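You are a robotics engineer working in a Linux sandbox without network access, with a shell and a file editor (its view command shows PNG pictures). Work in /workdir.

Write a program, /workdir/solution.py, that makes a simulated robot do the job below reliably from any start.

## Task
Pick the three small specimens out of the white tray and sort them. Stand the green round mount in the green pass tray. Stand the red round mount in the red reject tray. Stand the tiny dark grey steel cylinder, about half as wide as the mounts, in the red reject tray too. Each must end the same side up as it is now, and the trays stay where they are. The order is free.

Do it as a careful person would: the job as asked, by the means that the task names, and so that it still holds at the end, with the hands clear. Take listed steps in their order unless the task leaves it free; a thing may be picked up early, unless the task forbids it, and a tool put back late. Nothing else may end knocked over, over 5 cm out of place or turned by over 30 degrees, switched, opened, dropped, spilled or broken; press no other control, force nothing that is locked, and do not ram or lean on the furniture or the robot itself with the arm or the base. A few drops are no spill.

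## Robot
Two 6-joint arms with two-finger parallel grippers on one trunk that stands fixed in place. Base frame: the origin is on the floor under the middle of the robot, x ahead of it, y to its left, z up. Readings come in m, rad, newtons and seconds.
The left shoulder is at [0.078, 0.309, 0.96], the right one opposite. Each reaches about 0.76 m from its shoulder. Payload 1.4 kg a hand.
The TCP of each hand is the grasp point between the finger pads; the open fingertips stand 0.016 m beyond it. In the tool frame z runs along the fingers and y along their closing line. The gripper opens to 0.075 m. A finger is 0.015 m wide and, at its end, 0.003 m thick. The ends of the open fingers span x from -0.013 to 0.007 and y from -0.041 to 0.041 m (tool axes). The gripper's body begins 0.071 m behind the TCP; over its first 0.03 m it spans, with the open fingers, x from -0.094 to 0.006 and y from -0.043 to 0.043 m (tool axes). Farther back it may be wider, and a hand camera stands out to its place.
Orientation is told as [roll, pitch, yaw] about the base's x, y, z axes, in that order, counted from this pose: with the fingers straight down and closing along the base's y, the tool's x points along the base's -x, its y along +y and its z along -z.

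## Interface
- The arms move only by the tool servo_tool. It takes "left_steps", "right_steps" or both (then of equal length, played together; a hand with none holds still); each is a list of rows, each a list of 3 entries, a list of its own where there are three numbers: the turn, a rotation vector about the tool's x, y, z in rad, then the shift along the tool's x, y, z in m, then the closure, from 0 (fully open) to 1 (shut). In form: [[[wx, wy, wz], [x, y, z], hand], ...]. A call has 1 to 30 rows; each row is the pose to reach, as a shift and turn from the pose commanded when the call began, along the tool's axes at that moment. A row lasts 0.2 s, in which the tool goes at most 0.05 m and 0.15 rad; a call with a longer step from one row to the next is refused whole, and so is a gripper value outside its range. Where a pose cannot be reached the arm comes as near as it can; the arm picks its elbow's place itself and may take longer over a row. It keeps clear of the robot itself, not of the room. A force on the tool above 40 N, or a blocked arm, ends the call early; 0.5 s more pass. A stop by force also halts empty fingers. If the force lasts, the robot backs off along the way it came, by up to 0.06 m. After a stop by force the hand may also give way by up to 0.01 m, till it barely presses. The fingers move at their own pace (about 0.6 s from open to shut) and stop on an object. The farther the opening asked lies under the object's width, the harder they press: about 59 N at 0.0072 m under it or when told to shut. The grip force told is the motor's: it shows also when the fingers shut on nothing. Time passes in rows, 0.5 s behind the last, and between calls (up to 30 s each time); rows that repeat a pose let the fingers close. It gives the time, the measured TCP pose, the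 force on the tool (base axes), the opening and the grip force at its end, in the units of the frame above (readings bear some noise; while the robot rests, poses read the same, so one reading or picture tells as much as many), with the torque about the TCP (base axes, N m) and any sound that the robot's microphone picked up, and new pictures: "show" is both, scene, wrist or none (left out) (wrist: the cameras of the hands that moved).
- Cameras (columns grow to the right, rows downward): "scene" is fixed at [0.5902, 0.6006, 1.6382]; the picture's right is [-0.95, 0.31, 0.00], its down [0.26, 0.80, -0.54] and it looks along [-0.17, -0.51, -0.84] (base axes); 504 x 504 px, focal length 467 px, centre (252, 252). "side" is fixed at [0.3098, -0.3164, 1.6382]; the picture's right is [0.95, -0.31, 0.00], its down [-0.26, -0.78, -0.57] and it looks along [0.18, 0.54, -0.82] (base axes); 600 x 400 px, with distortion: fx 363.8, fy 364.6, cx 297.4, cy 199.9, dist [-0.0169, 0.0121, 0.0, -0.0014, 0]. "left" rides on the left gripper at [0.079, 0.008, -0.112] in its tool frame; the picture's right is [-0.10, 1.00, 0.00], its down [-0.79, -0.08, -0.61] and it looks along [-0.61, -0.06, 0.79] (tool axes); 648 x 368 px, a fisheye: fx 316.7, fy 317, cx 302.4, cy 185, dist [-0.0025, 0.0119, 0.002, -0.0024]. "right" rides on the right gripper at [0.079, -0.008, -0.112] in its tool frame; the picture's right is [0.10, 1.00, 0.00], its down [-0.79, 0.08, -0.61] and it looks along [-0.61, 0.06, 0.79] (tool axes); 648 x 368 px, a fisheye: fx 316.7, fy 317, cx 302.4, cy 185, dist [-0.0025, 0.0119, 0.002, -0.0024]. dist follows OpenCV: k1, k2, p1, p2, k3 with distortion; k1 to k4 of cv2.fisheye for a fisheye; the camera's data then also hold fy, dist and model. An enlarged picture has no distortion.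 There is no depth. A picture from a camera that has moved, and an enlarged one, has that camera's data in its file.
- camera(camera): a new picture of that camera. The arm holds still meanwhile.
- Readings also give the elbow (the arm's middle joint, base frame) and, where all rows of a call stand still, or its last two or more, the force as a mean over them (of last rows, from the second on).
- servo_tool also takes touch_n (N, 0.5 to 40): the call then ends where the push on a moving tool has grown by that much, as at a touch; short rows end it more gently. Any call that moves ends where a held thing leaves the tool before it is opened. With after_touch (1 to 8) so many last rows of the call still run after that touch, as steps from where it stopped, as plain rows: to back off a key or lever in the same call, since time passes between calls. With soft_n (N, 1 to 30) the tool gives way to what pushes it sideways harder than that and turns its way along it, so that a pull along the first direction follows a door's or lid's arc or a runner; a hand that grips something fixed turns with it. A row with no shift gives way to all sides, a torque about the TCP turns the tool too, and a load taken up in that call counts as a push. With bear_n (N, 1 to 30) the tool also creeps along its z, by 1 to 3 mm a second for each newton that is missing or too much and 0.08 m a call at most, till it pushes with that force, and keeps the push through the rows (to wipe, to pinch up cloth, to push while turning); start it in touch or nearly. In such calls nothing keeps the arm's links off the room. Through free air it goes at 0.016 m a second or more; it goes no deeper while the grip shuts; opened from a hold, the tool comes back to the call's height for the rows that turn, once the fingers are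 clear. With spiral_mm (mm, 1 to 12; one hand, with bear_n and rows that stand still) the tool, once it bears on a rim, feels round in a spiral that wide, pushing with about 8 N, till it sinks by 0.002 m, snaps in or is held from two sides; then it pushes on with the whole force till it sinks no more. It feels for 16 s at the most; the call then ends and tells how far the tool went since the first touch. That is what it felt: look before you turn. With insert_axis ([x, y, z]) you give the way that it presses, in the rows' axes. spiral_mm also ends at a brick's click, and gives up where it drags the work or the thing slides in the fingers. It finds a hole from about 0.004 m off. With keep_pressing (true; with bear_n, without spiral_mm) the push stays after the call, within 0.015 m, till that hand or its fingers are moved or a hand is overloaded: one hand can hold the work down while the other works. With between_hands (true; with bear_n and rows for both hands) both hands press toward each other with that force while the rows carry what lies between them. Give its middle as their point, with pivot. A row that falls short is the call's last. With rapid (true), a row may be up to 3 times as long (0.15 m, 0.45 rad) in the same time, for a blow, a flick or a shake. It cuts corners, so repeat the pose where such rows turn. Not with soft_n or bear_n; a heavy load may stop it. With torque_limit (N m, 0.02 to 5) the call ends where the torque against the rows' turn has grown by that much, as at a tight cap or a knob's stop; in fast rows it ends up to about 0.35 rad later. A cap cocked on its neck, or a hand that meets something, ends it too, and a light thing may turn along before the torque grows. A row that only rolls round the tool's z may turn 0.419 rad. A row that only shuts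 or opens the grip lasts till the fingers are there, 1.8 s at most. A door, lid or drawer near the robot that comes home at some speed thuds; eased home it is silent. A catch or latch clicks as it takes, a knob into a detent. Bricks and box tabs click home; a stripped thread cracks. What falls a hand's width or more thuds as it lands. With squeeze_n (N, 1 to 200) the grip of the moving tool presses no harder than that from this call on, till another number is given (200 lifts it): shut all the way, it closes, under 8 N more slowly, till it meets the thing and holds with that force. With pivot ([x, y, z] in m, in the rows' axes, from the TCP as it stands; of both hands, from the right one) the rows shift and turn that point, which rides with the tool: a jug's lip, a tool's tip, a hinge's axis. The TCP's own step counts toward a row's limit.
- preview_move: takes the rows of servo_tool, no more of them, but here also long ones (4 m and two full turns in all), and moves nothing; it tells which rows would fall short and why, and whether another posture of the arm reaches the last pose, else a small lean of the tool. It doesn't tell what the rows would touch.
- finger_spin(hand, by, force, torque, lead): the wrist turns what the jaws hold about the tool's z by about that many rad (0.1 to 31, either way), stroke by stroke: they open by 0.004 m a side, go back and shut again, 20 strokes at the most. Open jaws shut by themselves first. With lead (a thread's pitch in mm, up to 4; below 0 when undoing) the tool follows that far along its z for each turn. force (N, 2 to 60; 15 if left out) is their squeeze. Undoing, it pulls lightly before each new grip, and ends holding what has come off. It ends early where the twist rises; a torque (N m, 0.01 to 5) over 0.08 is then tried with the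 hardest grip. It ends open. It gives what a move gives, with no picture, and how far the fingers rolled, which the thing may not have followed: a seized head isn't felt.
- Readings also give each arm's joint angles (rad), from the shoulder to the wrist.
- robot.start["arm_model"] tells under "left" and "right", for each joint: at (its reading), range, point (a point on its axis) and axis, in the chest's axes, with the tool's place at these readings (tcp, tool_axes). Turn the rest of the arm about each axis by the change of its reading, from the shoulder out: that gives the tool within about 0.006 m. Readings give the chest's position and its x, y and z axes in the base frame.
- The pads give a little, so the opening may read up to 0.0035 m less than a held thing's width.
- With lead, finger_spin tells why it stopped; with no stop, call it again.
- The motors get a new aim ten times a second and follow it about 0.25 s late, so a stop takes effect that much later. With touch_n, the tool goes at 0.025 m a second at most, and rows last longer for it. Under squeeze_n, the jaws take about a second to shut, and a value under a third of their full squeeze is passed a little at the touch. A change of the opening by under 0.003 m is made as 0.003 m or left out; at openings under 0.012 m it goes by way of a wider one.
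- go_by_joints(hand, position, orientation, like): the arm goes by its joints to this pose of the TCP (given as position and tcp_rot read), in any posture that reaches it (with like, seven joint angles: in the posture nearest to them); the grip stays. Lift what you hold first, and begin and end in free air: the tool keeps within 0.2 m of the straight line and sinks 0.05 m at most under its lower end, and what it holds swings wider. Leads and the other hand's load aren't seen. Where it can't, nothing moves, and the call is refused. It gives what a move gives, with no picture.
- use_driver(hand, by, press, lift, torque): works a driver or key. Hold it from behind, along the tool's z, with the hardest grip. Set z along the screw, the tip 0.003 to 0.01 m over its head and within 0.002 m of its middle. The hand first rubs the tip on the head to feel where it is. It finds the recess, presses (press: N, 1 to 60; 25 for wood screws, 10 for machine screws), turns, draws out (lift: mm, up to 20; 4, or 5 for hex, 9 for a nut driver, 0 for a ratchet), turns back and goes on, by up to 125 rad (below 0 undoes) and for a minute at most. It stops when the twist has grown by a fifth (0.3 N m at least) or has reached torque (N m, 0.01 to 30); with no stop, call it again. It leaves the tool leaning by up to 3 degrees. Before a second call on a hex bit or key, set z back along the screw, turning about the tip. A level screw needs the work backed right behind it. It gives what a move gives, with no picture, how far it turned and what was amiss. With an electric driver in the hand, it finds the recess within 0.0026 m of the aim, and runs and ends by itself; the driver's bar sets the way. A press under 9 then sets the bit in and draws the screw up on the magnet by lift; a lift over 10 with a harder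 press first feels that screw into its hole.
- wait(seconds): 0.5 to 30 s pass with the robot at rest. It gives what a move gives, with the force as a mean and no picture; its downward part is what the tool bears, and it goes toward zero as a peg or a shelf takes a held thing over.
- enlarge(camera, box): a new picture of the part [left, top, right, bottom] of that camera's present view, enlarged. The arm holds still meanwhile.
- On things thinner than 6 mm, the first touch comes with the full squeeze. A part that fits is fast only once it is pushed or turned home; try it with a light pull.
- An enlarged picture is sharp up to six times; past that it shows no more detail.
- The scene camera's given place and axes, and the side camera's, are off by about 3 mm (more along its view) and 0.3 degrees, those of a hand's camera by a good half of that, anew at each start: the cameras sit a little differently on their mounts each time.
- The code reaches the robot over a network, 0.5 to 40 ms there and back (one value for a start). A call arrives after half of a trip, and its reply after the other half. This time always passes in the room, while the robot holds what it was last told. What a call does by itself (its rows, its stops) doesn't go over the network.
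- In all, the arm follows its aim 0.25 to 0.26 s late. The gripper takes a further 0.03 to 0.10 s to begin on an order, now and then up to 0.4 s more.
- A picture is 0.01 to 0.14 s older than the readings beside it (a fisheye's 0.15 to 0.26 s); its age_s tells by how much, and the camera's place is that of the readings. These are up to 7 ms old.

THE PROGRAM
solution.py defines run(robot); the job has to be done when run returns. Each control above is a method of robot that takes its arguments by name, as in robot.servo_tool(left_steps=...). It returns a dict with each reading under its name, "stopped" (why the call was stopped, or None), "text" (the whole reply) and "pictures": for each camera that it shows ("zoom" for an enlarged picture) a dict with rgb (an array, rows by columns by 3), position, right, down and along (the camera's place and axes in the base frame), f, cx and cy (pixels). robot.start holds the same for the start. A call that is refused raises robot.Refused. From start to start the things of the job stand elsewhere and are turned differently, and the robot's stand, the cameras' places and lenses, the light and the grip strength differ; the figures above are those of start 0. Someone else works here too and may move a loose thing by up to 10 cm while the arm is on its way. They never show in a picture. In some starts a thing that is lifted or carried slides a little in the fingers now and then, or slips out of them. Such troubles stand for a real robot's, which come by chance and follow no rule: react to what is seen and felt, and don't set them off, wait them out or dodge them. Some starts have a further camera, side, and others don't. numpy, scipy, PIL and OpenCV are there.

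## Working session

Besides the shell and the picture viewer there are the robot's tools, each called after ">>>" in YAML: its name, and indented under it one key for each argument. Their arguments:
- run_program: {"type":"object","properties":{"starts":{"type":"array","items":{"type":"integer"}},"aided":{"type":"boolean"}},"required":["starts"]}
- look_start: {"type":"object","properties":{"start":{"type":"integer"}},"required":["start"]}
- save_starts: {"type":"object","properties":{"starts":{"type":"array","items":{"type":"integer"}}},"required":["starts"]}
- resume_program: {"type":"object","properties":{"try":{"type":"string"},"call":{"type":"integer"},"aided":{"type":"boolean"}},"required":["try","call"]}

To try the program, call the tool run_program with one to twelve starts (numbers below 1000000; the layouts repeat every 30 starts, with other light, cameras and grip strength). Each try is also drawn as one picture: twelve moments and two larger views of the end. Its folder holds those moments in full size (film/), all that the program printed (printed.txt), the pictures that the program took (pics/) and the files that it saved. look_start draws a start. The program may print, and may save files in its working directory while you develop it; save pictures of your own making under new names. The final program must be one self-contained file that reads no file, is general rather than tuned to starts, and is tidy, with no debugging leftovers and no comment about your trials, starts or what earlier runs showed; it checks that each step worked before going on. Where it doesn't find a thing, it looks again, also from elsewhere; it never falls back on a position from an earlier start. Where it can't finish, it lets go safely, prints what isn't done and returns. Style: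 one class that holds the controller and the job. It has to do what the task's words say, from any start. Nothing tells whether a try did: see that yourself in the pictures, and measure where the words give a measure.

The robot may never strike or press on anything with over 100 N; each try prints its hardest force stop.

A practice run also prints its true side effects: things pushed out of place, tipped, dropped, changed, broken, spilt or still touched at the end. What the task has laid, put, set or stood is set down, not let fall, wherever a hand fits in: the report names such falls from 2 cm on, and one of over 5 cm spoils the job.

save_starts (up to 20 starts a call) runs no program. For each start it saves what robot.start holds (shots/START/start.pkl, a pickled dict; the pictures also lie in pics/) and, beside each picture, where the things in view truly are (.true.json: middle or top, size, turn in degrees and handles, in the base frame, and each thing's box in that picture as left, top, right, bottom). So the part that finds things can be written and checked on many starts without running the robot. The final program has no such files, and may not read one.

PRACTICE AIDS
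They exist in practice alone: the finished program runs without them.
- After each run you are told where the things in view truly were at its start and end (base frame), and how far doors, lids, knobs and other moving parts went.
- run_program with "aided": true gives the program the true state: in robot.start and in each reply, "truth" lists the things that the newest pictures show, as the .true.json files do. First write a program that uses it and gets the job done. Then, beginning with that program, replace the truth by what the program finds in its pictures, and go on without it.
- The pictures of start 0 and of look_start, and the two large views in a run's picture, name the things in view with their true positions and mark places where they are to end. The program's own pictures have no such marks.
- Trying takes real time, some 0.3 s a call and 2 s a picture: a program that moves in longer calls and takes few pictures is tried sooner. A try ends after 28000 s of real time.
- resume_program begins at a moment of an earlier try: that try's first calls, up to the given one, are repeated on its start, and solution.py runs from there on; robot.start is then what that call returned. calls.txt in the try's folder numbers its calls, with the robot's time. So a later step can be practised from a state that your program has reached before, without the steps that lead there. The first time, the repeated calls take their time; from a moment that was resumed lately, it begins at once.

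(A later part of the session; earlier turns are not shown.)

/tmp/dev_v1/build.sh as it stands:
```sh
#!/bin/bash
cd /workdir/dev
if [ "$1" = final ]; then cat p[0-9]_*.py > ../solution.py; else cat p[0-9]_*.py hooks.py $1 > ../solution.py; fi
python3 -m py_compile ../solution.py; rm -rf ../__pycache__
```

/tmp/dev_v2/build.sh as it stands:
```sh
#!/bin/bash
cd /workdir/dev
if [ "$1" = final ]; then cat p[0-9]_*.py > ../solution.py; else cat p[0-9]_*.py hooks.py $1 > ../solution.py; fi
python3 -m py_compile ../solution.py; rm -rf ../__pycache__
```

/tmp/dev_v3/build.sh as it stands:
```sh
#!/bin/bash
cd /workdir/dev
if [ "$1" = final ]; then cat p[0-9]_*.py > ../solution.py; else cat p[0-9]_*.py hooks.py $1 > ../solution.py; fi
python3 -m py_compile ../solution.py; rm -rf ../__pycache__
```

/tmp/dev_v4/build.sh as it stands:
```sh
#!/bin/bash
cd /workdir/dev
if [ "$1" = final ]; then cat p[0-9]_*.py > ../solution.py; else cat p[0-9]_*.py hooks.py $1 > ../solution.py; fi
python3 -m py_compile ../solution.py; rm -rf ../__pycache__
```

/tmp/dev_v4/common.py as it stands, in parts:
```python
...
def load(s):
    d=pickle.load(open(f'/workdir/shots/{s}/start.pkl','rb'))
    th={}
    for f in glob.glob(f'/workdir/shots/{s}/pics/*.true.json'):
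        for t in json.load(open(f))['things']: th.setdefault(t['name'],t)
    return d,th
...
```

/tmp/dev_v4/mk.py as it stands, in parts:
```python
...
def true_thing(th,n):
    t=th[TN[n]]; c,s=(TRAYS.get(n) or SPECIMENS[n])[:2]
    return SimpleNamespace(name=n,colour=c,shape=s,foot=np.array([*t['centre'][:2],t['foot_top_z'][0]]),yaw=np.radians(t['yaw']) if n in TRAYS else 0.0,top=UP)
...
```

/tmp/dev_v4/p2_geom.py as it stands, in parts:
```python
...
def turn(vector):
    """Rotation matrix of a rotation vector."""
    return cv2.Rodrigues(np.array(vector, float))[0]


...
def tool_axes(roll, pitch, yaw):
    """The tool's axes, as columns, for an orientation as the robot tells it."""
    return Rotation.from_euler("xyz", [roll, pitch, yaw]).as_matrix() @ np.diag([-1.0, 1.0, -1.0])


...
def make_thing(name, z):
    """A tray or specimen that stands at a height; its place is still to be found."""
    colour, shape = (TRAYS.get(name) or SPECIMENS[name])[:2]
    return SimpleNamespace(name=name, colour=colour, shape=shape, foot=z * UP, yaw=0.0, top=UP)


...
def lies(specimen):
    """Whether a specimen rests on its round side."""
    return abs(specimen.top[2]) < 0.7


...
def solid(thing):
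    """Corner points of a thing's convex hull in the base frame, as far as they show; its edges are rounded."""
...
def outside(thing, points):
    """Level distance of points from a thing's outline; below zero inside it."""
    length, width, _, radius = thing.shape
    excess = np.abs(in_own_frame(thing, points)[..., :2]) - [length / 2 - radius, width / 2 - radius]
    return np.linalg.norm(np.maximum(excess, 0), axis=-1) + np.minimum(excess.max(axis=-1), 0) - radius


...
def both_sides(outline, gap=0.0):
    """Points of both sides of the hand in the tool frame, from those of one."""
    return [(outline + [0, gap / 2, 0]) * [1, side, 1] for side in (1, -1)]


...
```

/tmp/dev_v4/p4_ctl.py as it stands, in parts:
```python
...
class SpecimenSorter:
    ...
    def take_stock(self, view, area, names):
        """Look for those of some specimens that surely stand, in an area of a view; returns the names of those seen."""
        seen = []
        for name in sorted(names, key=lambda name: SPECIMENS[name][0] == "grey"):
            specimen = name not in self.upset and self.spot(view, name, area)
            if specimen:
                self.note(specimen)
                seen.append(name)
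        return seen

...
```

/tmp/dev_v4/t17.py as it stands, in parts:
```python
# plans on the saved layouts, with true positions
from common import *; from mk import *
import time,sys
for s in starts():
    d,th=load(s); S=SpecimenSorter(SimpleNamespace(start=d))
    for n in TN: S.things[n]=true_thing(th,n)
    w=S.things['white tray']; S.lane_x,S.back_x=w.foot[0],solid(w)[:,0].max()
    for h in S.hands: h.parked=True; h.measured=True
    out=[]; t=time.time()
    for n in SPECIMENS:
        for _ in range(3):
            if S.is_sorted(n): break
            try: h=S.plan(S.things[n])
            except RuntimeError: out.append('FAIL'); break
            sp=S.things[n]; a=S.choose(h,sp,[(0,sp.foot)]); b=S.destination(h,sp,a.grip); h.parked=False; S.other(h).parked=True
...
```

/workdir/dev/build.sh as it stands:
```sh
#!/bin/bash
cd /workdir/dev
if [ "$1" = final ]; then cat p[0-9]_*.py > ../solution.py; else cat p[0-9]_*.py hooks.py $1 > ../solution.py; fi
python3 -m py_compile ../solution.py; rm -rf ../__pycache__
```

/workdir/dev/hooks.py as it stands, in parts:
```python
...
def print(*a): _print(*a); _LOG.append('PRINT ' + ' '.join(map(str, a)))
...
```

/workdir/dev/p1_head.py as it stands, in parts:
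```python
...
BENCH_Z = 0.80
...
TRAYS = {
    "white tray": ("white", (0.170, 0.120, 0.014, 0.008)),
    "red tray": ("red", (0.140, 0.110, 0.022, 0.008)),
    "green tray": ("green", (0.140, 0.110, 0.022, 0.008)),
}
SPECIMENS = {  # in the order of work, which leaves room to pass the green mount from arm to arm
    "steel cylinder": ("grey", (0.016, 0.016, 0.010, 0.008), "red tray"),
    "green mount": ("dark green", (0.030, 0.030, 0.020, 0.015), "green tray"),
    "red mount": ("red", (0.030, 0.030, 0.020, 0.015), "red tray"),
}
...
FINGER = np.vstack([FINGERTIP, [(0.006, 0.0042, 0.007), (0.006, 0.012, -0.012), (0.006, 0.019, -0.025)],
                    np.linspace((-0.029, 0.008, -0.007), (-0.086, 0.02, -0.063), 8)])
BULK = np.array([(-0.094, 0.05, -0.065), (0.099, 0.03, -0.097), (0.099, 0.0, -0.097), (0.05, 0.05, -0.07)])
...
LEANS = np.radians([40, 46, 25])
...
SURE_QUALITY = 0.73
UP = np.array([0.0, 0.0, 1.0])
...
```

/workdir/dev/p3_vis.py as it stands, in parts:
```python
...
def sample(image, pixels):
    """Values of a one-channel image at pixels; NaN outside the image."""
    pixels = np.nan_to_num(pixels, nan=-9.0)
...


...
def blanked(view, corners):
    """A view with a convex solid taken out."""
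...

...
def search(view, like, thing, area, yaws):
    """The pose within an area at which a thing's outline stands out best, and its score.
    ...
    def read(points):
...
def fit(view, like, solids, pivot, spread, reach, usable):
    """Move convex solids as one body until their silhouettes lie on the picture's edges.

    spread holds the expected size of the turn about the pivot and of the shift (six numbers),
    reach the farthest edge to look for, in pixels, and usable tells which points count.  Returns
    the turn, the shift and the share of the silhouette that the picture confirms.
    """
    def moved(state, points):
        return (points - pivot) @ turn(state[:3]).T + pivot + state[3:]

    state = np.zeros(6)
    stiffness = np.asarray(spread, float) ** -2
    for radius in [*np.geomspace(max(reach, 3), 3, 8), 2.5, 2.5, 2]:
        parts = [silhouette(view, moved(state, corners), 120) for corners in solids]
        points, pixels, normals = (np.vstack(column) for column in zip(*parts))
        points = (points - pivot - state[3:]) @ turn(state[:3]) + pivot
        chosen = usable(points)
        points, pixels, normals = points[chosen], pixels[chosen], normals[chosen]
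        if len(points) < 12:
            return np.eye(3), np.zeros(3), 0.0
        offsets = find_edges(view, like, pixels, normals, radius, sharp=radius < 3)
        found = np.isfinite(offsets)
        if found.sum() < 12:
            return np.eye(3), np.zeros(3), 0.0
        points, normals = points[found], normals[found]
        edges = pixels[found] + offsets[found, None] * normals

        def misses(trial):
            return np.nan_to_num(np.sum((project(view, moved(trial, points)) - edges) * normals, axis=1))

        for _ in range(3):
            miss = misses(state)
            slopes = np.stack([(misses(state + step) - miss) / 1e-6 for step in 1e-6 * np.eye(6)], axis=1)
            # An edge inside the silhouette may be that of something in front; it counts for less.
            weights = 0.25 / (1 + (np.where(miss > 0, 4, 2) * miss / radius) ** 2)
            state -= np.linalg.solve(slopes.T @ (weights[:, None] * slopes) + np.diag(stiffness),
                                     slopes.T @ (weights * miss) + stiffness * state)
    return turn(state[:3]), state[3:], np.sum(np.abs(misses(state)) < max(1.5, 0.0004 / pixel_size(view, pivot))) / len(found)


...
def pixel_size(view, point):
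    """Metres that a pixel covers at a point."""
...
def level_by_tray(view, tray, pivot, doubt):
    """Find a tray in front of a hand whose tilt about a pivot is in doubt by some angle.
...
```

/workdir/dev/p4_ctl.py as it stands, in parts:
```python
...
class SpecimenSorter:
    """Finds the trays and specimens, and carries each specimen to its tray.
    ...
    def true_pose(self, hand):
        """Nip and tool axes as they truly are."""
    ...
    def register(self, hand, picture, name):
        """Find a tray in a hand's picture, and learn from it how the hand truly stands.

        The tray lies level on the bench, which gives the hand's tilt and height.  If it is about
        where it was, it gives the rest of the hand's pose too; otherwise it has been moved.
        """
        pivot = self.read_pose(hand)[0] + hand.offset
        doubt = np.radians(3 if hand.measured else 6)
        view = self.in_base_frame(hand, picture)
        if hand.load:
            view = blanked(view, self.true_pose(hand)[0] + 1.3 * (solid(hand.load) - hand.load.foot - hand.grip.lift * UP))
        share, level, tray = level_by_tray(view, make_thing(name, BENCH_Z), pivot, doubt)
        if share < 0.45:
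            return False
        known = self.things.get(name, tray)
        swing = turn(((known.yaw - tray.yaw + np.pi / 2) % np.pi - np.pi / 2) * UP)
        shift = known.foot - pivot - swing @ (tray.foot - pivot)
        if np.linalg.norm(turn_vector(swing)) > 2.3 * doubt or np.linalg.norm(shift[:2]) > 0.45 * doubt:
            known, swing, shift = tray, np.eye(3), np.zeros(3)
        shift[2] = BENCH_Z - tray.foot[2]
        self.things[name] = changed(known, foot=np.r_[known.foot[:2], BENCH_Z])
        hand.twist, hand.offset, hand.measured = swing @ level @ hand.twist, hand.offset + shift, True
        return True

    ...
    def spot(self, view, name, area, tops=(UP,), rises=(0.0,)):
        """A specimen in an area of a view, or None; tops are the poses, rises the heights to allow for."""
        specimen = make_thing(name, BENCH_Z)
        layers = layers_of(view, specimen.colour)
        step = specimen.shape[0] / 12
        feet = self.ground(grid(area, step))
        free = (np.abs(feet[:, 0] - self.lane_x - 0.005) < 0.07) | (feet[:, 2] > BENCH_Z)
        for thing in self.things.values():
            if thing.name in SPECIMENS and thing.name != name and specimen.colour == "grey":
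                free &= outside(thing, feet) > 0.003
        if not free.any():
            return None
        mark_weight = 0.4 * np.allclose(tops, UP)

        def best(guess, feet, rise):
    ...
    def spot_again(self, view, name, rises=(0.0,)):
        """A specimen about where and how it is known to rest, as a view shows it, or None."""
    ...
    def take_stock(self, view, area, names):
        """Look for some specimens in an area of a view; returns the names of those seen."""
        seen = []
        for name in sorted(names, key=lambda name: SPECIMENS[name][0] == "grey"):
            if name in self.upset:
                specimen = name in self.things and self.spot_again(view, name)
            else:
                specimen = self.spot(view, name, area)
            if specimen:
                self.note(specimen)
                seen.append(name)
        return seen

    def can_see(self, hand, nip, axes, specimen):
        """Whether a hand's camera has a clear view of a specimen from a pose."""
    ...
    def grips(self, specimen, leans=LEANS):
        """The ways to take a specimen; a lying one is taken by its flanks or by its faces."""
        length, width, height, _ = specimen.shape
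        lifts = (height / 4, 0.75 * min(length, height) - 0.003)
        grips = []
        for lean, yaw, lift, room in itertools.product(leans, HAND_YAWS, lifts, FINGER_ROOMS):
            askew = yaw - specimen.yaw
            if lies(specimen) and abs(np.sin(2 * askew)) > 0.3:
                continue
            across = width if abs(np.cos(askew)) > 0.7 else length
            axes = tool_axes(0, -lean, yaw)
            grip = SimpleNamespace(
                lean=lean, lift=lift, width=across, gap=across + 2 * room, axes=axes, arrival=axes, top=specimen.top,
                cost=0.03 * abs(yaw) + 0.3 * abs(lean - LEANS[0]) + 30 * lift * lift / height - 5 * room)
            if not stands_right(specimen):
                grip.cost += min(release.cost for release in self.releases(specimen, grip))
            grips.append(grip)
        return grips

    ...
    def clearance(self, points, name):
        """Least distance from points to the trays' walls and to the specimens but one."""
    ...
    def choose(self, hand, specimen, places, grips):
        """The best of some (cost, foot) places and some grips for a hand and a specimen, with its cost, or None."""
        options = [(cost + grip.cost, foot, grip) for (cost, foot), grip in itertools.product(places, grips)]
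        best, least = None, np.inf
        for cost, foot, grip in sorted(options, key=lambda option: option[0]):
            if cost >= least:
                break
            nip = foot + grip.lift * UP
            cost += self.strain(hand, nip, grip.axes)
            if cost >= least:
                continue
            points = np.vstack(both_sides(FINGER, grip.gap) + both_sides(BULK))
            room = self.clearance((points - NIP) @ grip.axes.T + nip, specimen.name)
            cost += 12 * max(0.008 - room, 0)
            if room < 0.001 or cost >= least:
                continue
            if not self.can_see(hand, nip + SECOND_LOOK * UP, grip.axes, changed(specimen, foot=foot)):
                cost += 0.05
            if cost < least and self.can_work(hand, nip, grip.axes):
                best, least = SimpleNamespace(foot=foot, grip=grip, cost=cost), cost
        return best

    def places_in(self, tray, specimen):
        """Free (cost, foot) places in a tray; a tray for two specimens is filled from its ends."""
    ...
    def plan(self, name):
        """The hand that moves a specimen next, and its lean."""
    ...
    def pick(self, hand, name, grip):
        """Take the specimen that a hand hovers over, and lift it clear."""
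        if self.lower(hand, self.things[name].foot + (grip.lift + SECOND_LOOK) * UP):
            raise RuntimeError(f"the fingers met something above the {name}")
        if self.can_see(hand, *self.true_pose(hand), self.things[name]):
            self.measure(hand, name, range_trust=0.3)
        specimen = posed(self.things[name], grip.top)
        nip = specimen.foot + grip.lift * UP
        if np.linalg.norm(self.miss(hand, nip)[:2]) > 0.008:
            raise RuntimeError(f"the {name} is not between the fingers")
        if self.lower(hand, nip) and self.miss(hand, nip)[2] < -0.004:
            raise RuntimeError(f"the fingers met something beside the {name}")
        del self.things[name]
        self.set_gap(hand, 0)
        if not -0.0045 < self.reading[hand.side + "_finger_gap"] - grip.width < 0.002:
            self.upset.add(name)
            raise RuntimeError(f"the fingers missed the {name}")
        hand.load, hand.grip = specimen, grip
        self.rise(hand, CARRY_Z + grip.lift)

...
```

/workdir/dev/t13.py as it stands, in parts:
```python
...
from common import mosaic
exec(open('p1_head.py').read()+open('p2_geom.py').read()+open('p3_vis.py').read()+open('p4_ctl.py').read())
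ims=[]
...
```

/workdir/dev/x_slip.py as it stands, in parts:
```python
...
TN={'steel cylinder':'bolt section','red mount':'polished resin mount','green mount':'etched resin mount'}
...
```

View /workdir/dev/a.png

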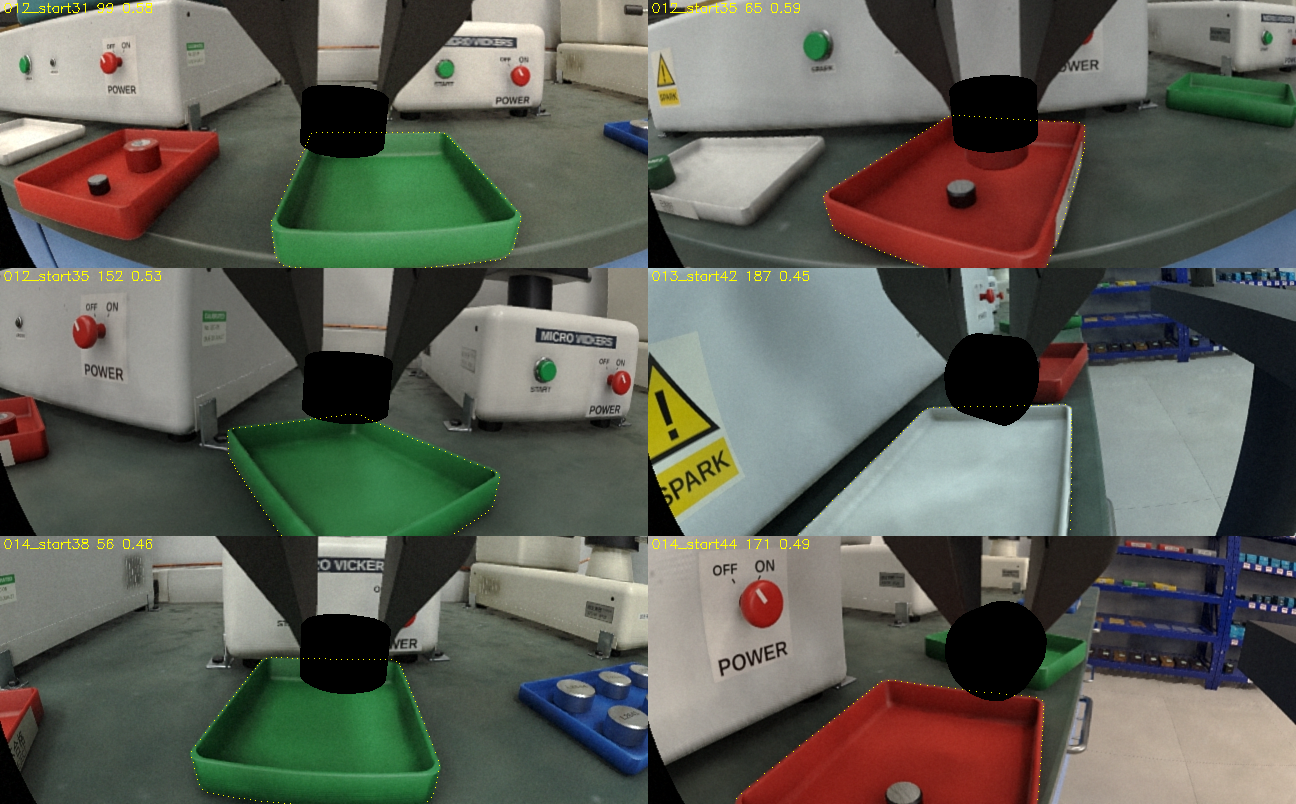

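```bash
cd /workdir/dev; python3 - <<'E'
p='p3_vis.py'; s=open(p).read()
def rep(a,b,n=1):
    global s
    assert s.count(a)==n,(a,s.count(a))
    s=s.replace(a,b)
rep('''        found = np.isfinite(offsets)
''','''        found = np.isfinite(offsets)
        shown = np.isfinite(sample(like, pixels + 4 * normals) + sample(like, pixels - 4 * normals))
''')
rep('''    return turn(state[:3]), state[3:], np.sum(np.abs(misses(state)) < max(1.5, 0.0004 / pixel_size(view, pivot))) / len(found)
''','''    confirmed = np.abs(misses(state)) < max(1.5, 0.0004 / pixel_size(view, pivot))
    return turn(state[:3]), state[3:], confirmed.sum() / max(shown.sum(), 0.65 * len(shown))
''')
rep("the turn, the shift and the share of the silhouette that the picture confirms.","the turn, the shift and the share of the silhouette in view that the picture confirms.")
open(p,'w').write(s)

p='p4_ctl.py'; s=open(p).read()
# grips on lying specimens may be a little askew
rep('''            askew = yaw - specimen.yaw
            if lies(specimen) and abs(np.sin(2 * askew)) > 0.3:
                continue
            across = width if abs(np.cos(askew)) > 0.7 else length
            axes = tool_axes(0, -lean, yaw)
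            grip = SimpleNamespace(
                lean=lean, lift=lift, width=across, gap=across + 2 * room, axes=axes, arrival=axes, top=specimen.top,
                cost=0.03 * abs(yaw) + 0.3 * abs(lean - LEANS[0]) + 30 * lift * lift / height - 5 * room)
''','''            askew = lies(specimen) * ((yaw - specimen.yaw + np.pi / 4) % (np.pi / 2) - np.pi / 4)
            if abs(askew) > 0.3:
                continue
            across = width if abs(np.cos(yaw - specimen.yaw)) > 0.7 else length
            axes = tool_axes(0, -lean, yaw)
            grip = SimpleNamespace(
                lean=lean, lift=lift, width=across, gap=across + 2 * room + 0.5 * width * abs(askew),
                axes=axes, arrival=axes, top=turn(askew * UP) @ specimen.top,
                cost=0.03 * abs(yaw) + 0.5 * abs(askew) + 0.3 * abs(lean - LEANS[0]) + 30 * lift ** 2 / height - 5 * room)
''')
rep('''a lying one is taken by its flanks or by its faces."""''','''a lying one is taken by its flanks or its faces, which squares it."""''')
rep('''            points = np.vstack(both_sides(FINGER, grip.gap) + both_sides(BULK))
''','''            points = np.vstack(both_sides(FINGER, grip.gap) + both_sides(FINGER, grip.width + 0.002) + both_sides(BULK))
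''')
rep("- grip.width < 0.002:","- grip.width < 0.0007:")
rep('''        if self.can_see(hand, *self.true_pose(hand), self.things[name]):
''','''        if not lies(self.things[name]) and self.can_see(hand, *self.true_pose(hand), self.things[name]):
''')
rep("free = (np.abs(feet[:, 0] - self.lane_x - 0.005) < 0.07)","free = (np.abs(feet[:, 0] - self.lane_x - 0.002) < 0.073)")
rep('''            if name in self.upset:
                specimen = name in self.things and self.spot_again(view, name)
            else:
                specimen = self.spot(view, name, area)
            if specimen:
''','''            specimen = name not in self.upset and self.spot(view, name, area)
            if name in self.things and not (specimen and specimen.quality > SURE_QUALITY):
                specimen = self.spot_again(view, name)
            if specimen:
''')
open(p,'w').write(s)
E
cat > t31.py <<'E'
from common import *; from mk import *
import glob,sys,warnings; warnings.simplefilter('ignore')
R={}
for f in sorted(glob.glob('../runs/01[234]*/spots.pkl'))[int(sys.argv[1])::2]:
    for e in pickle.load(open(f,'rb')):
        if e['fn']=='register' and e['args'][0].load and 'start48' not in f:
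            h,_,name=e['args']; v=e['view']; S=SpecimenSorter.__new__(SpecimenSorter); S.reading=e['reading']
            v=blanked(v, S.true_pose(h)[0] + 1.3 * (solid(h.load) - h.load.foot - h.grip.lift * UP))
            for n in TRAYS:
                share,level,tray=level_by_tray(v,make_thing(n,BENCH_Z),e['pivot'],np.radians(3))
                ok=tray is not None and np.linalg.norm(tray.foot-e['things'][n].foot)<0.03
                R.setdefault((n==name,bool(ok)),[]).append(f"{share:.2f}{n[0]}")
for k in R: print(k,' '.join(sorted(R[k])))
E
export OMP_NUM_THREADS=1; (python3 t31.py 0 > /tmp/a1.txt & python3 t31.py 1 >/tmp/a2.txt; wait); cat /tmp/a1.txt /tmp/a2.txt
```

```text
(False, False) 0.00g 0.00w 0.20r 0.26r 0.39g 0.39w 0.43w 0.46w 0.46w 0.47w 0.47w 0.48w 0.55w 0.69w 0.72w 0.76w 0.83g 0.83w 0.88w
(True, True) 0.76r 0.77g 0.77g 0.81r 0.82g 0.90g 0.91r 0.94r 0.95g 0.95r 0.95r 0.99r 1.00r 1.01r 1.01w 1.02r 1.04r
(False, True) 0.31r 0.82w 0.85r 0.86g 0.86g 0.88g 0.88g 0.88w 0.89g 0.89g 0.93g 0.95g 0.97g 0.98r 0.98r
(False, False) 0.00g 0.00g 0.00g 0.00g 0.00r 0.00w 0.00w 0.12g 0.21g 0.23w 0.34g 0.39w 0.41w 0.42g 0.43w 0.46g 0.46w 0.48r 0.52r 0.54w 0.61w
(True, True) 0.69w 0.71g 0.84g 0.88g 0.91r 0.95g 0.96r 0.96r 0.97r 0.97r 0.97r 0.98r 0.99r 0.99r 0.99w 1.00r 1.00w 1.00w 1.02r
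(False, True) 0.18r 0.76g 0.78g 0.79g 0.83w 0.84w 0.84w 0.87r 0.87w 0.88r 0.91r 0.91w 0.96g 0.96g 0.96w 0.98r 1.00g
```

```bash
cd /workdir/dev; sed -i 's/if share < 0.45:/if share < 0.55:/' p4_ctl.py; export OMP_NUM_THREADS=1; (python3 t17.py > /tmp/a1.txt & python3 t24.py 1 >/tmp/a2.txt; wait); cat /tmp/a1.txt | cut -c1-110; grep -c . /tmp/a2.txt; grep -o "FAIL\|LOOP" /tmp/a2.txt | sort | uniq -c; grep "FAIL\|LOOP" /tmp/a2.txt | cut -c1-170
```

```text
0 sL40:-0/356>-0/316r gL40:-45/452>-30/478g rL40:-0/411>-0/365r 0.3s
1 sR40:-0/469>-0/341r gR46:45/478>-0/333g rR46:15/497>-0/363r 1.2s
2 sR40:-0/404>-0/292r gR40:45/437>15/342g rR40:-0/472>-0/339r 0.6s
3 sL40:-0/344>-0/433r gL40:-45/329>-0/349w gR46:30/477>-0/304g rL40:-0/367>-0/446r 1.8s
4 sL40:-0/377>-0/465r gR40:45/435>15/341g rR40:-0/470>-0/338r 0.7s
5 sL40:-0/324>-0/392r gL40:-45/337>-0/321w gR46:45/502>-15/377g rL40:-0/355>-0/435r 1.4s
6 sL40:-0/313>-0/395r gR46:45/487>-0/287g rL40:-0/329>-0/442r 1.0s
7 sL40:-0/263>-0/372r gL46:-0/225>-45/473g rL40:-0/301>-0/413r 0.5s
8 sR40:-0/385>-0/270r gR40:-0/463>-15/352g rR40:-0/453>-0/314r 0.6s
9 sL40:-0/305>-0/367r gL40:-45/361>-30/478g rL40:-0/349>-0/366r 0.3s
10 sR40:-0/397>-0/278r gR40:-0/477>-0/311g rR40:-0/465>-0/330r 0.5s
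11 sR40:-0/370>-0/246r gR40:-0/446>-0/263g rR40:-0/437>-0/298r 0.6s
12 sL40:-0/262>-0/336r gL46:-0/226>-45/480g rL40:-0/301>-0/313r 0.5s
13 sL40:-0/256>-0/304r gL40:-45/323>-0/432g rL40:-0/301>-0/344r 0.3s
14 sR40:-0/402>-0/302r gR40:45/434>-0/279g rR40:-0/469>-0/285r 0.6s
15 sL40:-0/303>-0/371r gL40:-45/379>-15/474g rL40:-0/352>-0/409r 0.3s
16 sL40:-0/255>-0/306r gL40:-45/331>-30/465g rL40:-0/302>-0/310r 0.3s
17 sL40:-0/379>-0/433r gL46:-0/322>-45/484g rL40:-0/409>-0/471r 0.5s
18 sL40:-0/304>-0/343r gL40:-45/368>-0/472g rL40:-0/350>-0/366r 0.3s
19 sL40:-0/305>-0/329r gL40:-45/399>-0/414g rL40:-0/359>-0/353r 0.3s
20
      3 FAIL
3 s180: FAIL | gD: L-0^90r R90^120g | r285: L15>-90r L-0^-120w L-0>-0r 4s
4 s300: FAIL | gD: R60^-90r L-90^-135w R-0>15g | rD: R-0^-90r L-90^-135w L-0>-0r 6s
12 s345: FAIL | g60: R-30>75r L-15^-105r R15>-0g | rD: L-0^-105w L-15>75w L-15^-120w L-0>-0r 4s
```

```bash
cd /workdir/dev; cat > t32.py <<'E'
# a specimen is moved to a random place in the white tray: is there a plan?
from common import *; from mk import *
import sys
rng=np.random.default_rng(int(sys.argv[1])); U=rng.uniform; n_=0
for k in range(150):
    s=int(rng.integers(20)); d,th=load(s); S=SpecimenSorter(SimpleNamespace(start=d))
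    for n in TN: S.things[n]=true_thing(th,n)
    w=S.things['white tray']; S.lane_x,S.back_x=w.foot[0],solid(w)[:,0].max()
    for h in S.hands: h.parked=True; h.measured=True
    names=list(SPECIMENS); i=int(rng.integers(3)); name=names[i]; sp=S.things[name]
    for n in names[:i]: S.things[n].foot=min(S.places_in(S.things[SPECIMENS[n][2]],S.things[n]),key=lambda p:p[0])[1]
    while True:
        sp.foot=w.foot+[U(-.06,.06),U(-.085,.085),.004]; room=S.clearance(sp.foot[None],name)-sp.shape[0]/2
        if room>0.001 and outside(w,sp.foot)<0: break
    try: S.plan(name)
    except RuntimeError: print(s,name,((sp.foot-w.foot)[:2]*1000).round(),round(room*1000,1),w.foot[:2]); n_+=1
print('fails',n_)
E
export OMP_NUM_THREADS=1; (python3 t32.py 1 > /tmp/a1.txt & python3 t32.py 2 >/tmp/a2.txt; wait); cat /tmp/a1.txt /tmp/a2.txt
cat > t33.py <<'E'
import re,glob,ast,numpy as np
for f in sorted(glob.glob('../runs/0*/log.txt')):
    t=open(f).read()
    if 'DROP' in t and t.index('DROP')<(t.index('not where') if 'not where' in t else 0): continue
    w=re.search(r'<white tray (\[.*?\])',t)
    for m in list(re.finditer(r'Trouble: the (\w+ \w+) is not where it was.*?find \(\1\) -> None <\1 (\[.*?\])',t,re.S))[:1]:
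        print(f[8:-8],m[1],(np.array(ast.literal_eval(m[2]))-ast.literal_eval(w[1]))[:2].round(),end='; ')
E
python3 t33.py
```

```text
1 steel cylinder [38. 31.] 9.6 [0.55  0.065]
7 steel cylinder [43. 64.] 4.6 [0.45  0.284]
12 steel cylinder [27. 26.] 3.2 [0.45  0.289]
1 steel cylinder [26. 30.] 6.9 [0.55  0.065]
3 steel cylinder [ 39. -28.] 7.0 [0.5   0.182]
11 steel cylinder [ 28. -27.] 4.0 [0.45  0.023]
fails 6
14 steel cylinder [46. 31.] 1.9 [0.45  0.066]
1 steel cylinder [ 40. -68.] 4.9 [0.55  0.065]
8 steel cylinder [ 17. -24.] 2.8 [0.45  0.044]
16 steel cylinder [27. 69.] 3.6 [0.45  0.335]
1 steel cylinder [12. 71.] 2.3 [0.55  0.065]
14 green mount [18. 31.] 2.4 [0.45  0.066]
7 steel cylinder [ 23. -67.] 5.7 [0.45  0.284]
1 steel cylinder [ 37. -22.] 1.1 [0.55  0.065]
5 steel cylinder [ 37. -30.] 9.1 [0.5   0.233]
18 steel cylinder [22. 67.] 5.7 [0.5   0.325]
0 steel cylinder [-47.  71.] 1.4 [0.55  0.407]
4 steel cylinder [33. 29.] 6.4 [0.45  0.067]
12 steel cylinder [ 32. -68.] 5.3 [0.45  0.289]
16 steel cylinder [34. 29.] 7.4 [0.45  0.335]
8 steel cylinder [ 34. -72.] 1.2 [0.45  0.044]
fails 15
012_start33 steel cylinder [-34.   2.]; 013_start39 steel cylinder [-34.   9.]; 014_start44 steel cylinder [-8. 14.]; 014_start49 red mount [-28.  40.]; 
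```

```bash
cd /workdir/dev; cat > x_scene.py <<'E'
# experiment: no side camera
_init=SpecimenSorter.__init__
def _init2(self,robot): _init(self,robot); self.fixed_cameras=['scene']
SpecimenSorter.__init__=_init2
E
./build.sh x_scene.py
```

```text
(no output)
```

>>> run_program:
  starts: [65,32,77,61,34,68]
  aided: true

```text
start 65: the program ran to its end; ended at 218 s after 168 calls; force stops 0; side effects: none; picture: runs/015_start65/film.png
truly, at the start (base frame, m): etched resin mount middle [0.473, 0.285, 0.814], turned -61.0 degrees; green pass tray middle [0.57, -0.261, 0.811], turned 38.0 degrees; polished resin mount middle [0.527, 0.233, 0.814], turned -101.0 degrees; red reject tray middle [0.485, 0.019, 0.811], turned -26.0 degrees; bolt section middle [0.48, 0.183, 0.809], turned -180.0 degrees; spectrometer power switch middle [0.565, -0.07, 0.885], turned to 0.0 degrees (shut 0.0, open 70.0); spectrometer setting sample middle [0.52, 0.553, 0.807], turned -100.0 degrees; spectrometer spark button middle [0.573, 0.15, 0.89], slid to -0.0 (shut 0.0, open 0.003); white mount tray middle [0.5, 0.233, 0.807], turned -90.0 degrees
truly, at the end (base frame, m): etched resin mount middle [0.574, -0.261, 0.814], turned -31.0 degrees; green pass tray middle [0.57, -0.261, 0.811], turned 38.0 degrees; polished resin mount middle [0.505, -0.005, 0.814], turned -103.0 degrees; red reject tray middle [0.485, 0.019, 0.811], turned -26.0 degrees; bolt section middle [0.466, 0.026, 0.809], turned 178.0 degrees; steel test disc middle [0.493, -0.638, 0.811], turned -93.0 degrees; spectrometer setting sample middle [0.52, 0.553, 0.807], turned -100.0 degrees; white mount tray middle [0.5, 0.233, 0.807], turned -90.0 degrees; steel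 test disc middle [0.493, -0.7, 0.811], turned -109.0 degrees; steel test disc middle [0.547, -0.638, 0.811], turned -106.0 degrees; blue disc tray middle [0.52, -0.7, 0.807], turned -90.0 degrees; micro tester power switch middle [0.645, -0.52, 0.858], turned to 0.0 degrees (shut 0.0, open 70.0); micro tester start button middle [0.653, -0.43, 0.865], slid to -0.0 (shut 0.0, open 0.003); steel test disc middle [0.547, -0.7, 0.811], turned -110.0 degrees; steel test disc middle [0.493, -0.762, 0.811], turned -90.0 degrees; spectrometer spark button middle [0.573, 0.15, 0.89], slid to -0.0 (shut 0.0, open 0.003)
truly, parts that move: spectrometer power switch turns from 0 (shut) to 70 (open) degrees: 0 at the start, 0 to 0 on the way, 0 at the end; spectrometer spark button slides from 0 (shut) to 3 (open) mm: -0 at the start, -0 to -0 on the way, -0 at the end; micro tester start button slides from 0 (shut) to 3 (open) mm: -0 at the start, -0 to -0 on the way, -0 at the end; micro tester power switch turns from 0 (shut) to 70 (open) degrees: 0 at the start, 0 to 0 on the way, 0 at the end; second hardness bench drawer slides from 0 (shut) to 380 (open) mm: 0 at the start, 0 to 0 on the way, 0 at the end; spark stand clamp lever turns from -4 (shut) to 100 (open) degrees: 100 at the start, 100 to 100 on the way, 100 at the end; third hardness bench drawer slides from 0 (shut) to 380 (open) mm: 0 at the start, 0 to 0 on the way, 0 at the end; micro tester turret lever turns from 0 (shut) to 60 (open) degrees: 0 at the start, 0 to 0 on the way, 0 at the end
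Trouble: the steel cylinder is not between the fingers.

start 32: the program ran to its end; ended at 166 s after 135 calls; force stops 0; side effects: none; picture: runs/015_start32/film.png
truly, at the start (base frame, m): etched resin mount middle [0.423, 0.121, 0.814], turned -61.0 degrees; green pass tray middle [0.513, -0.364, 0.811], turned 136.0 degrees; polished resin mount middle [0.477, 0.069, 0.814], turned -101.0 degrees; red reject tray middle [0.436, -0.126, 0.811], turned 50.0 degrees; bolt section middle [0.43, 0.019, 0.809], turned 180.0 degrees; spectrometer power switch middle [0.515, -0.07, 0.885], turned to 0.0 degrees (shut 0.0, open 70.0); spectrometer setting sample middle [0.47, 0.389, 0.807], turned -100.0 degrees; white mount tray middle [0.45, 0.069, 0.807], turned -90.0 degrees; spectrometer spark button middle [0.523, 0.15, 0.89], slid to -0.0 (shut 0.0, open 0.003); second hardness bench drawer middle [0.54, 0.26, 0.665], slid to 0.0 (shut 0.0, open 0.38); micro tester start button middle [0.603, -0.43, 0.865], slid to -0.0 (shut 0.0, open 0.003)
truly, at the end (base frame, m): etched resin mount middle [0.507, -0.362, 0.814], turned -107.0 degrees; green pass tray middle [0.513, -0.364, 0.811], turned 136.0 degrees; polished resin mount middle [0.453, -0.11, 0.814], turned -117.0 degrees; red reject tray middle [0.436, -0.126, 0.811], turned 50.0 degrees; bolt section middle [0.43, -0.145, 0.809], turned 179.0 degrees; spectrometer setting sample middle [0.47, 0.389, 0.807], turned -100.0 degrees; steel test disc middle [0.443, -0.638, 0.811], turned -93.0 degrees; steel test disc middle [0.497, -0.638, 0.811], turned -106.0 degrees; steel test disc middle [0.443, -0.7, 0.811], turned -109.0 degrees; micro tester power switch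 middle [0.595, -0.52, 0.858], turned to 0.0 degrees (shut 0.0, open 70.0); micro tester start button middle [0.603, -0.43, 0.865], slid to -0.0 (shut 0.0, open 0.003); blue disc tray middle [0.47, -0.7, 0.807], turned -90.0 degrees; steel test disc middle [0.497, -0.7, 0.811], turned -110.0 degrees; steel test disc middle [0.443, -0.762, 0.811], turned -90.0 degrees; spectrometer spark button middle [0.523, 0.15, 0.89], slid to -0.0 (shut 0.0, open 0.003); steel test disc middle [0.497, -0.762, 0.811], turned -97.0 degrees
truly, parts that move: spectrometer power switch turns from 0 (shut) to 70 (open) degrees: 0 at the start, 0 to 0 on the way, 0 at the end; spectrometer spark button slides from 0 (shut) to 3 (open) mm: -0 at the start, -0 to -0 on the way, -0 at the end; second hardness bench drawer slides from 0 (shut) to 380 (open) mm: 0 at the start, 0 to 0 on the way, 0 at the end; micro tester start button slides from 0 (shut) to 3 (open) mm: -0 at the start, -0 to -0 on the way, -0 at the end; micro tester power switch turns from 0 (shut) to 70 (open) degrees: 0 at the start, 0 to 0 on the way, 0 at the end; third hardness bench drawer slides from 0 (shut) to 380 (open) mm: 0 at the start, 0 to 0 on the way, 0 at the end; diamond plunger slides from 0 (shut) to 35 (open) mm: 0 at the start, 0 to 0 on the way, 0 at the end
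Trouble: the red mount is not where it was.

start 77: the program ran to its end; ended at 156 s after 124 calls; force stops 0; side effects: none; picture: runs/015_start77/film.png
truly, at the start (base frame, m): etched resin mount middle [0.523, 0.256, 0.814], turned -61.0 degrees; green pass tray middle [0.551, -0.139, 0.811], turned 3.0 degrees; polished resin mount middle [0.577, 0.204, 0.814], turned -101.0 degrees; red reject tray middle [0.54, 0.023, 0.811], turned 100.0 degrees; bolt section middle [0.53, 0.154, 0.809], turned 180.0 degrees; white mount tray middle [0.55, 0.204, 0.807], turned -90.0 degrees; spectrometer spark button middle [0.623, 0.1, 0.89], slid to -0.0 (shut 0.0, open 0.003); spectrometer power switch middle [0.615, -0.12, 0.885], turned to 0.0 degrees (shut 0.0, open 70.0); spectrometer setting sample middle [0.57, 0.524, 0.807], turned -100.0 degrees
truly, at the end (base frame, m): etched resin mount middle [0.523, -0.136, 0.814], turned -61.0 degrees; green pass tray middle [0.551, -0.139, 0.811], turned 3.0 degrees; polished resin mount middle [0.54, -0.011, 0.814], turned -102.0 degrees; red reject tray middle [0.54, 0.023, 0.811], turned 100.0 degrees; bolt section middle [0.534, 0.038, 0.809], turned -179.0 degrees; spectrometer setting sample middle [0.57, 0.524, 0.807], turned -100.0 degrees; steel test disc middle [0.543, -0.688, 0.811], turned -93.0 degrees; white mount tray middle [0.55, 0.204, 0.807], turned -90.0 degrees; steel test disc middle [0.597, -0.688, 0.811], turned -106.0 degrees; steel test disc middle [0.543, -0.75, 0.811], turned -109.0 degrees; micro tester start button middle [0.703, -0.48, 0.865], slid to -0.0 (shut 0.0, open 0.003)
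truly, parts that move: spectrometer spark button slides from 0 (shut) to 3 (open) mm: -0 at the start, -0 to -0 on the way, -0 at the end; spectrometer power switch turns from 0 (shut) to 70 (open) degrees: 0 at the start, 0 to 0 on the way, 0 at the end; micro tester start button slides from 0 (shut) to 3 (open) mm: -0 at the start, -0 to -0 on the way, -0 at the end; second hardness bench drawer slides from 0 (shut) to 380 (open) mm: 0 at the start, 0 to 0 on the way, 0 at the end; spark stand clamp lever turns from -4 (shut) to 100 (open) degrees: 100 at the start, 100 to 100 on the way, 100 at the end; third hardness bench drawer slides from 0 (shut) to 380 (open) mm: 0 at the start, 0 to 0 on the way, 0 at the end
Trouble: the red mount is not where it was.

start 61: the program ran to its end; ended at 144 s after 119 calls; force stops 0; side effects: none; picture: runs/015_start61/film.png
truly, at the start (base frame, m): etched resin mount middle [0.523, 0.117, 0.814], turned -61.0 degrees; green pass tray middle [0.532, -0.355, 0.811], turned -179.0 degrees; polished resin mount middle [0.577, 0.065, 0.814], turned -101.0 degrees; red reject tray middle [0.523, -0.167, 0.811], turned -175.0 degrees; bolt section middle [0.53, 0.015, 0.809], turned 180.0 degrees; spectrometer power switch middle [0.615, -0.07, 0.885], turned to 0.0 degrees (shut 0.0, open 70.0); spectrometer setting sample middle [0.57, 0.385, 0.807], turned -100.0 degrees; white mount tray middle [0.55, 0.065, 0.807], turned -90.0 degrees; micro tester start button middle [0.703, -0.43, 0.865], slid to -0.0 (shut 0.0, open 0.003)
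truly, at the end (base frame, m): etched resin mount middle [0.539, -0.356, 0.814], turned -102.0 degrees; green pass tray middle [0.532, -0.355, 0.811], turned -179.0 degrees; polished resin mount middle [0.548, -0.165, 0.814], turned -120.0 degrees; red reject tray middle [0.523, -0.167, 0.811], turned -175.0 degrees; bolt section middle [0.495, -0.164, 0.809], turned 180.0 degrees; spectrometer setting sample middle [0.57, 0.385, 0.807], turned -100.0 degrees; steel test disc middle [0.543, -0.638, 0.811], turned -93.0 degrees; steel test disc middle [0.543, -0.7, 0.811], turned -109.0 degrees; steel test disc middle [0.597, -0.638, 0.811], turned -106.0 degrees; blue disc tray middle [0.57, -0.7, 0.807], turned -90.0 degrees; micro tester start button middle [0.703, -0.43, 0.865], slid to -0.0 (shut 0.0, open 0.003); micro tester power switch middle [0.695, -0.52, 0.858], turned to 0.0 degrees (shut 0.0, open 70.0)
truly, parts that move: spectrometer power switch turns from 0 (shut) to 70 (open) degrees: 0 at the start, 0 to 0 on the way, 0 at the end; micro tester start button slides from 0 (shut) to 3 (open) mm: -0 at the start, -0 to -0 on the way, -0 at the end; micro tester power switch turns from 0 (shut) to 70 (open) degrees: 0 at the start, 0 to 0 on the way, 0 at the end; spectrometer spark button slides from 0 (shut) to 3 (open) mm: -0 at the start, -0 to -0 on the way, -0 at the end; second hardness bench drawer slides from 0 (shut) to 380 (open) mm: 0 at the start, 0 to 0 on the way, 0 at the end; third hardness bench drawer slides from 0 (shut) to 380 (open) mm: 0 at the start, 0 to 0 on the way, 0 at the end; diamond plunger slides from 0 (shut) to 35 (open) mm: 0 at the start, 0 to 0 on the way, 0 at the end

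start 34: the program ran to its end; ended at 176 s after 133 calls; force stops 0; side effects: none; picture: runs/015_start34/film.png
truly, at the start (base frame, m): etched resin mount middle [0.423, 0.119, 0.814], turned -61.0 degrees; green pass tray middle [0.504, -0.389, 0.811], turned 129.0 degrees; polished resin mount middle [0.477, 0.067, 0.814], turned -101.0 degrees; red reject tray middle [0.446, -0.113, 0.811], turned -13.0 degrees; bolt section middle [0.43, 0.017, 0.809], turned 180.0 degrees; white mount tray middle [0.45, 0.067, 0.807], turned -90.0 degrees; spectrometer spark button middle [0.523, 0.15, 0.89], slid to -0.0 (shut 0.0, open 0.003); spectrometer power switch middle [0.515, -0.07, 0.885], turned to 0.0 degrees (shut 0.0, open 70.0); spectrometer setting sample middle [0.47, 0.387, 0.807], turned -100.0 degrees; micro tester start button middle [0.603, -0.43, 0.865], slid to -0.0 (shut 0.0, open 0.003); second hardness bench drawer middle [0.54, 0.26, 0.665], slid to 0.0 (shut 0.0, open 0.38); third hardness bench drawer middle [0.54, -0.36, 0.665], slid to 0.0 (shut 0.0, open 0.38); micro tester power switch middle [0.595, -0.52, 0.858], turned to 0.0 degrees (shut 0.0, open 70.0)
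truly, at the end (base frame, m): etched resin mount middle [0.509, -0.389, 0.814], turned -136.0 degrees; green pass tray middle [0.504, -0.389, 0.811], turned 129.0 degrees; polished resin mount middle [0.472, -0.121, 0.814], turned -101.0 degrees; red reject tray middle [0.446, -0.113, 0.811], turned -13.0 degrees; bolt section middle [0.422, -0.101, 0.809], turned -180.0 degrees; spectrometer setting sample middle [0.47, 0.387, 0.807], turned -100.0 degrees; steel test disc middle [0.443, -0.638, 0.811], turned -93.0 degrees; steel test disc middle [0.497, -0.638, 0.811], turned -106.0 degrees; steel test disc middle [0.443, -0.7, 0.811], turned -109.0 degrees; micro tester power switch middle [0.595, -0.52, 0.858], turned to 0.0 degrees (shut 0.0, open 70.0); blue disc tray middle [0.47, -0.7, 0.807], turned -90.0 degrees; micro tester start button middle [0.603, -0.43, 0.865], slid to -0.0 (shut 0.0, open 0.003); steel test disc middle [0.497, -0.7, 0.811], turned -110.0 degrees; steel test disc middle [0.443, -0.762, 0.811], turned -90.0 degrees; spectrometer spark button middle [0.523, 0.15, 0.89], slid to -0.0 (shut 0.0, open 0.003); steel test disc middle [0.497, -0.762, 0.811], turned -97.0 degrees
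truly, parts that move: spectrometer spark button slides from 0 (shut) to 3 (open) mm: -0 at the start, -0 to -0 on the way, -0 at the end; spectrometer power switch turns from 0 (shut) to 70 (open) degrees: 0 at the start, 0 to 0 on the way, 0 at the end; micro tester start button slides from 0 (shut) to 3 (open) mm: -0 at the start, -0 to -0 on the way, -0 at the end; second hardness bench drawer slides from 0 (shut) to 380 (open) mm: 0 at the start, 0 to 0 on the way, 0 at the end; third hardness bench drawer slides from 0 (shut) to 380 (open) mm: 0 at the start, 0 to 0 on the way, 0 at the end; micro tester power switch turns from 0 (shut) to 70 (open) degrees: 0 at the start, 0 to 0 on the way, 0 at the end; diamond plunger slides from 0 (shut) to 35 (open) mm: 0 at the start, 0 to 0 on the way, 0 at the end
Trouble: the fingers met something above the green mount.

start 68: the program ran to its end; ended at 150 s after 114 calls; force stops 0; side effects: none; picture: runs/015_start68/film.png
truly, at the start (base frame, m): etched resin mount middle [0.423, 0.096, 0.814], turned -61.0 degrees; green pass tray middle [0.52, -0.397, 0.811], turned -11.0 degrees; polished resin mount middle [0.477, 0.044, 0.814], turned -101.0 degrees; red reject tray middle [0.438, -0.169, 0.811], turned 25.0 degrees; bolt section middle [0.43, -0.006, 0.809], turned 180.0 degrees; spectrometer setting sample middle [0.47, 0.364, 0.807], turned -100.0 degrees; spectrometer power switch middle [0.515, -0.02, 0.885], turned to 0.0 degrees (shut 0.0, open 70.0); spectrometer spark button middle [0.523, 0.2, 0.89], slid to -0.0 (shut 0.0, open 0.003); white mount tray middle [0.45, 0.044, 0.807], turned -90.0 degrees; micro tester start button middle [0.603, -0.38, 0.865],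 slid to -0.0 (shut 0.0, open 0.003); second hardness bench drawer middle [0.54, 0.31, 0.665], slid to 0.0 (shut 0.0, open 0.38)
truly, at the end (base frame, m): etched resin mount middle [0.523, -0.399, 0.814], turned -137.0 degrees; green pass tray middle [0.52, -0.397, 0.811], turned -11.0 degrees; polished resin mount middle [0.463, -0.148, 0.814], turned -101.0 degrees; red reject tray middle [0.438, -0.169, 0.811], turned 25.0 degrees; bolt section middle [0.421, -0.178, 0.809], turned 180.0 degrees; spectrometer setting sample middle [0.47, 0.364, 0.807], turned -100.0 degrees; steel test disc middle [0.443, -0.588, 0.811], turned -93.0 degrees; steel test disc middle [0.497, -0.588, 0.811], turned -106.0 degrees; steel test disc middle [0.443, -0.65, 0.811], turned -109.0 degrees; blue disc tray middle [0.47, -0.65, 0.807], turned -90.0 degrees; micro tester power switch middle [0.595, -0.47, 0.858], turned to 0.0 degrees (shut 0.0, open 70.0); steel test disc middle [0.497, -0.65, 0.811], turned -110.0 degrees; micro tester start button middle [0.603, -0.38, 0.865], slid to -0.0 (shut 0.0, open 0.003); steel test disc middle [0.443, -0.712, 0.811], turned -90.0 degrees; spectrometer spark button middle [0.523, 0.2, 0.89], slid to -0.0 (shut 0.0, open 0.003); steel test disc middle [0.497, -0.712, 0.811], turned -97.0 degrees
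truly, parts that move: spectrometer power switch turns from 0 (shut) to 70 (open) degrees: 0 at the start, 0 to 0 on the way, 0 at the end; spectrometer spark button slides from 0 (shut) to 3 (open) mm: -0 at the start, -0 to -0 on the way, -0 at the end; micro tester start button slides from 0 (shut) to 3 (open) mm: -0 at the start, -0 to -0 on the way, -0 at the end; second hardness bench drawer slides from 0 (shut) to 380 (open) mm: 0 at the start, 0 to 0 on the way, 0 at the end; micro tester power switch turns from 0 (shut) to 70 (open) degrees: 0 at the start, 0 to 0 on the way, 0 at the end; third hardness bench drawer slides from 0 (shut) to 380 (open) mm: 0 at the start, 0 to 0 on the way, 0 at the end; diamond plunger slides from 0 (shut) to 35 (open) mm: 0 at the start, 0 to 0 on the way, 0 at the end
```

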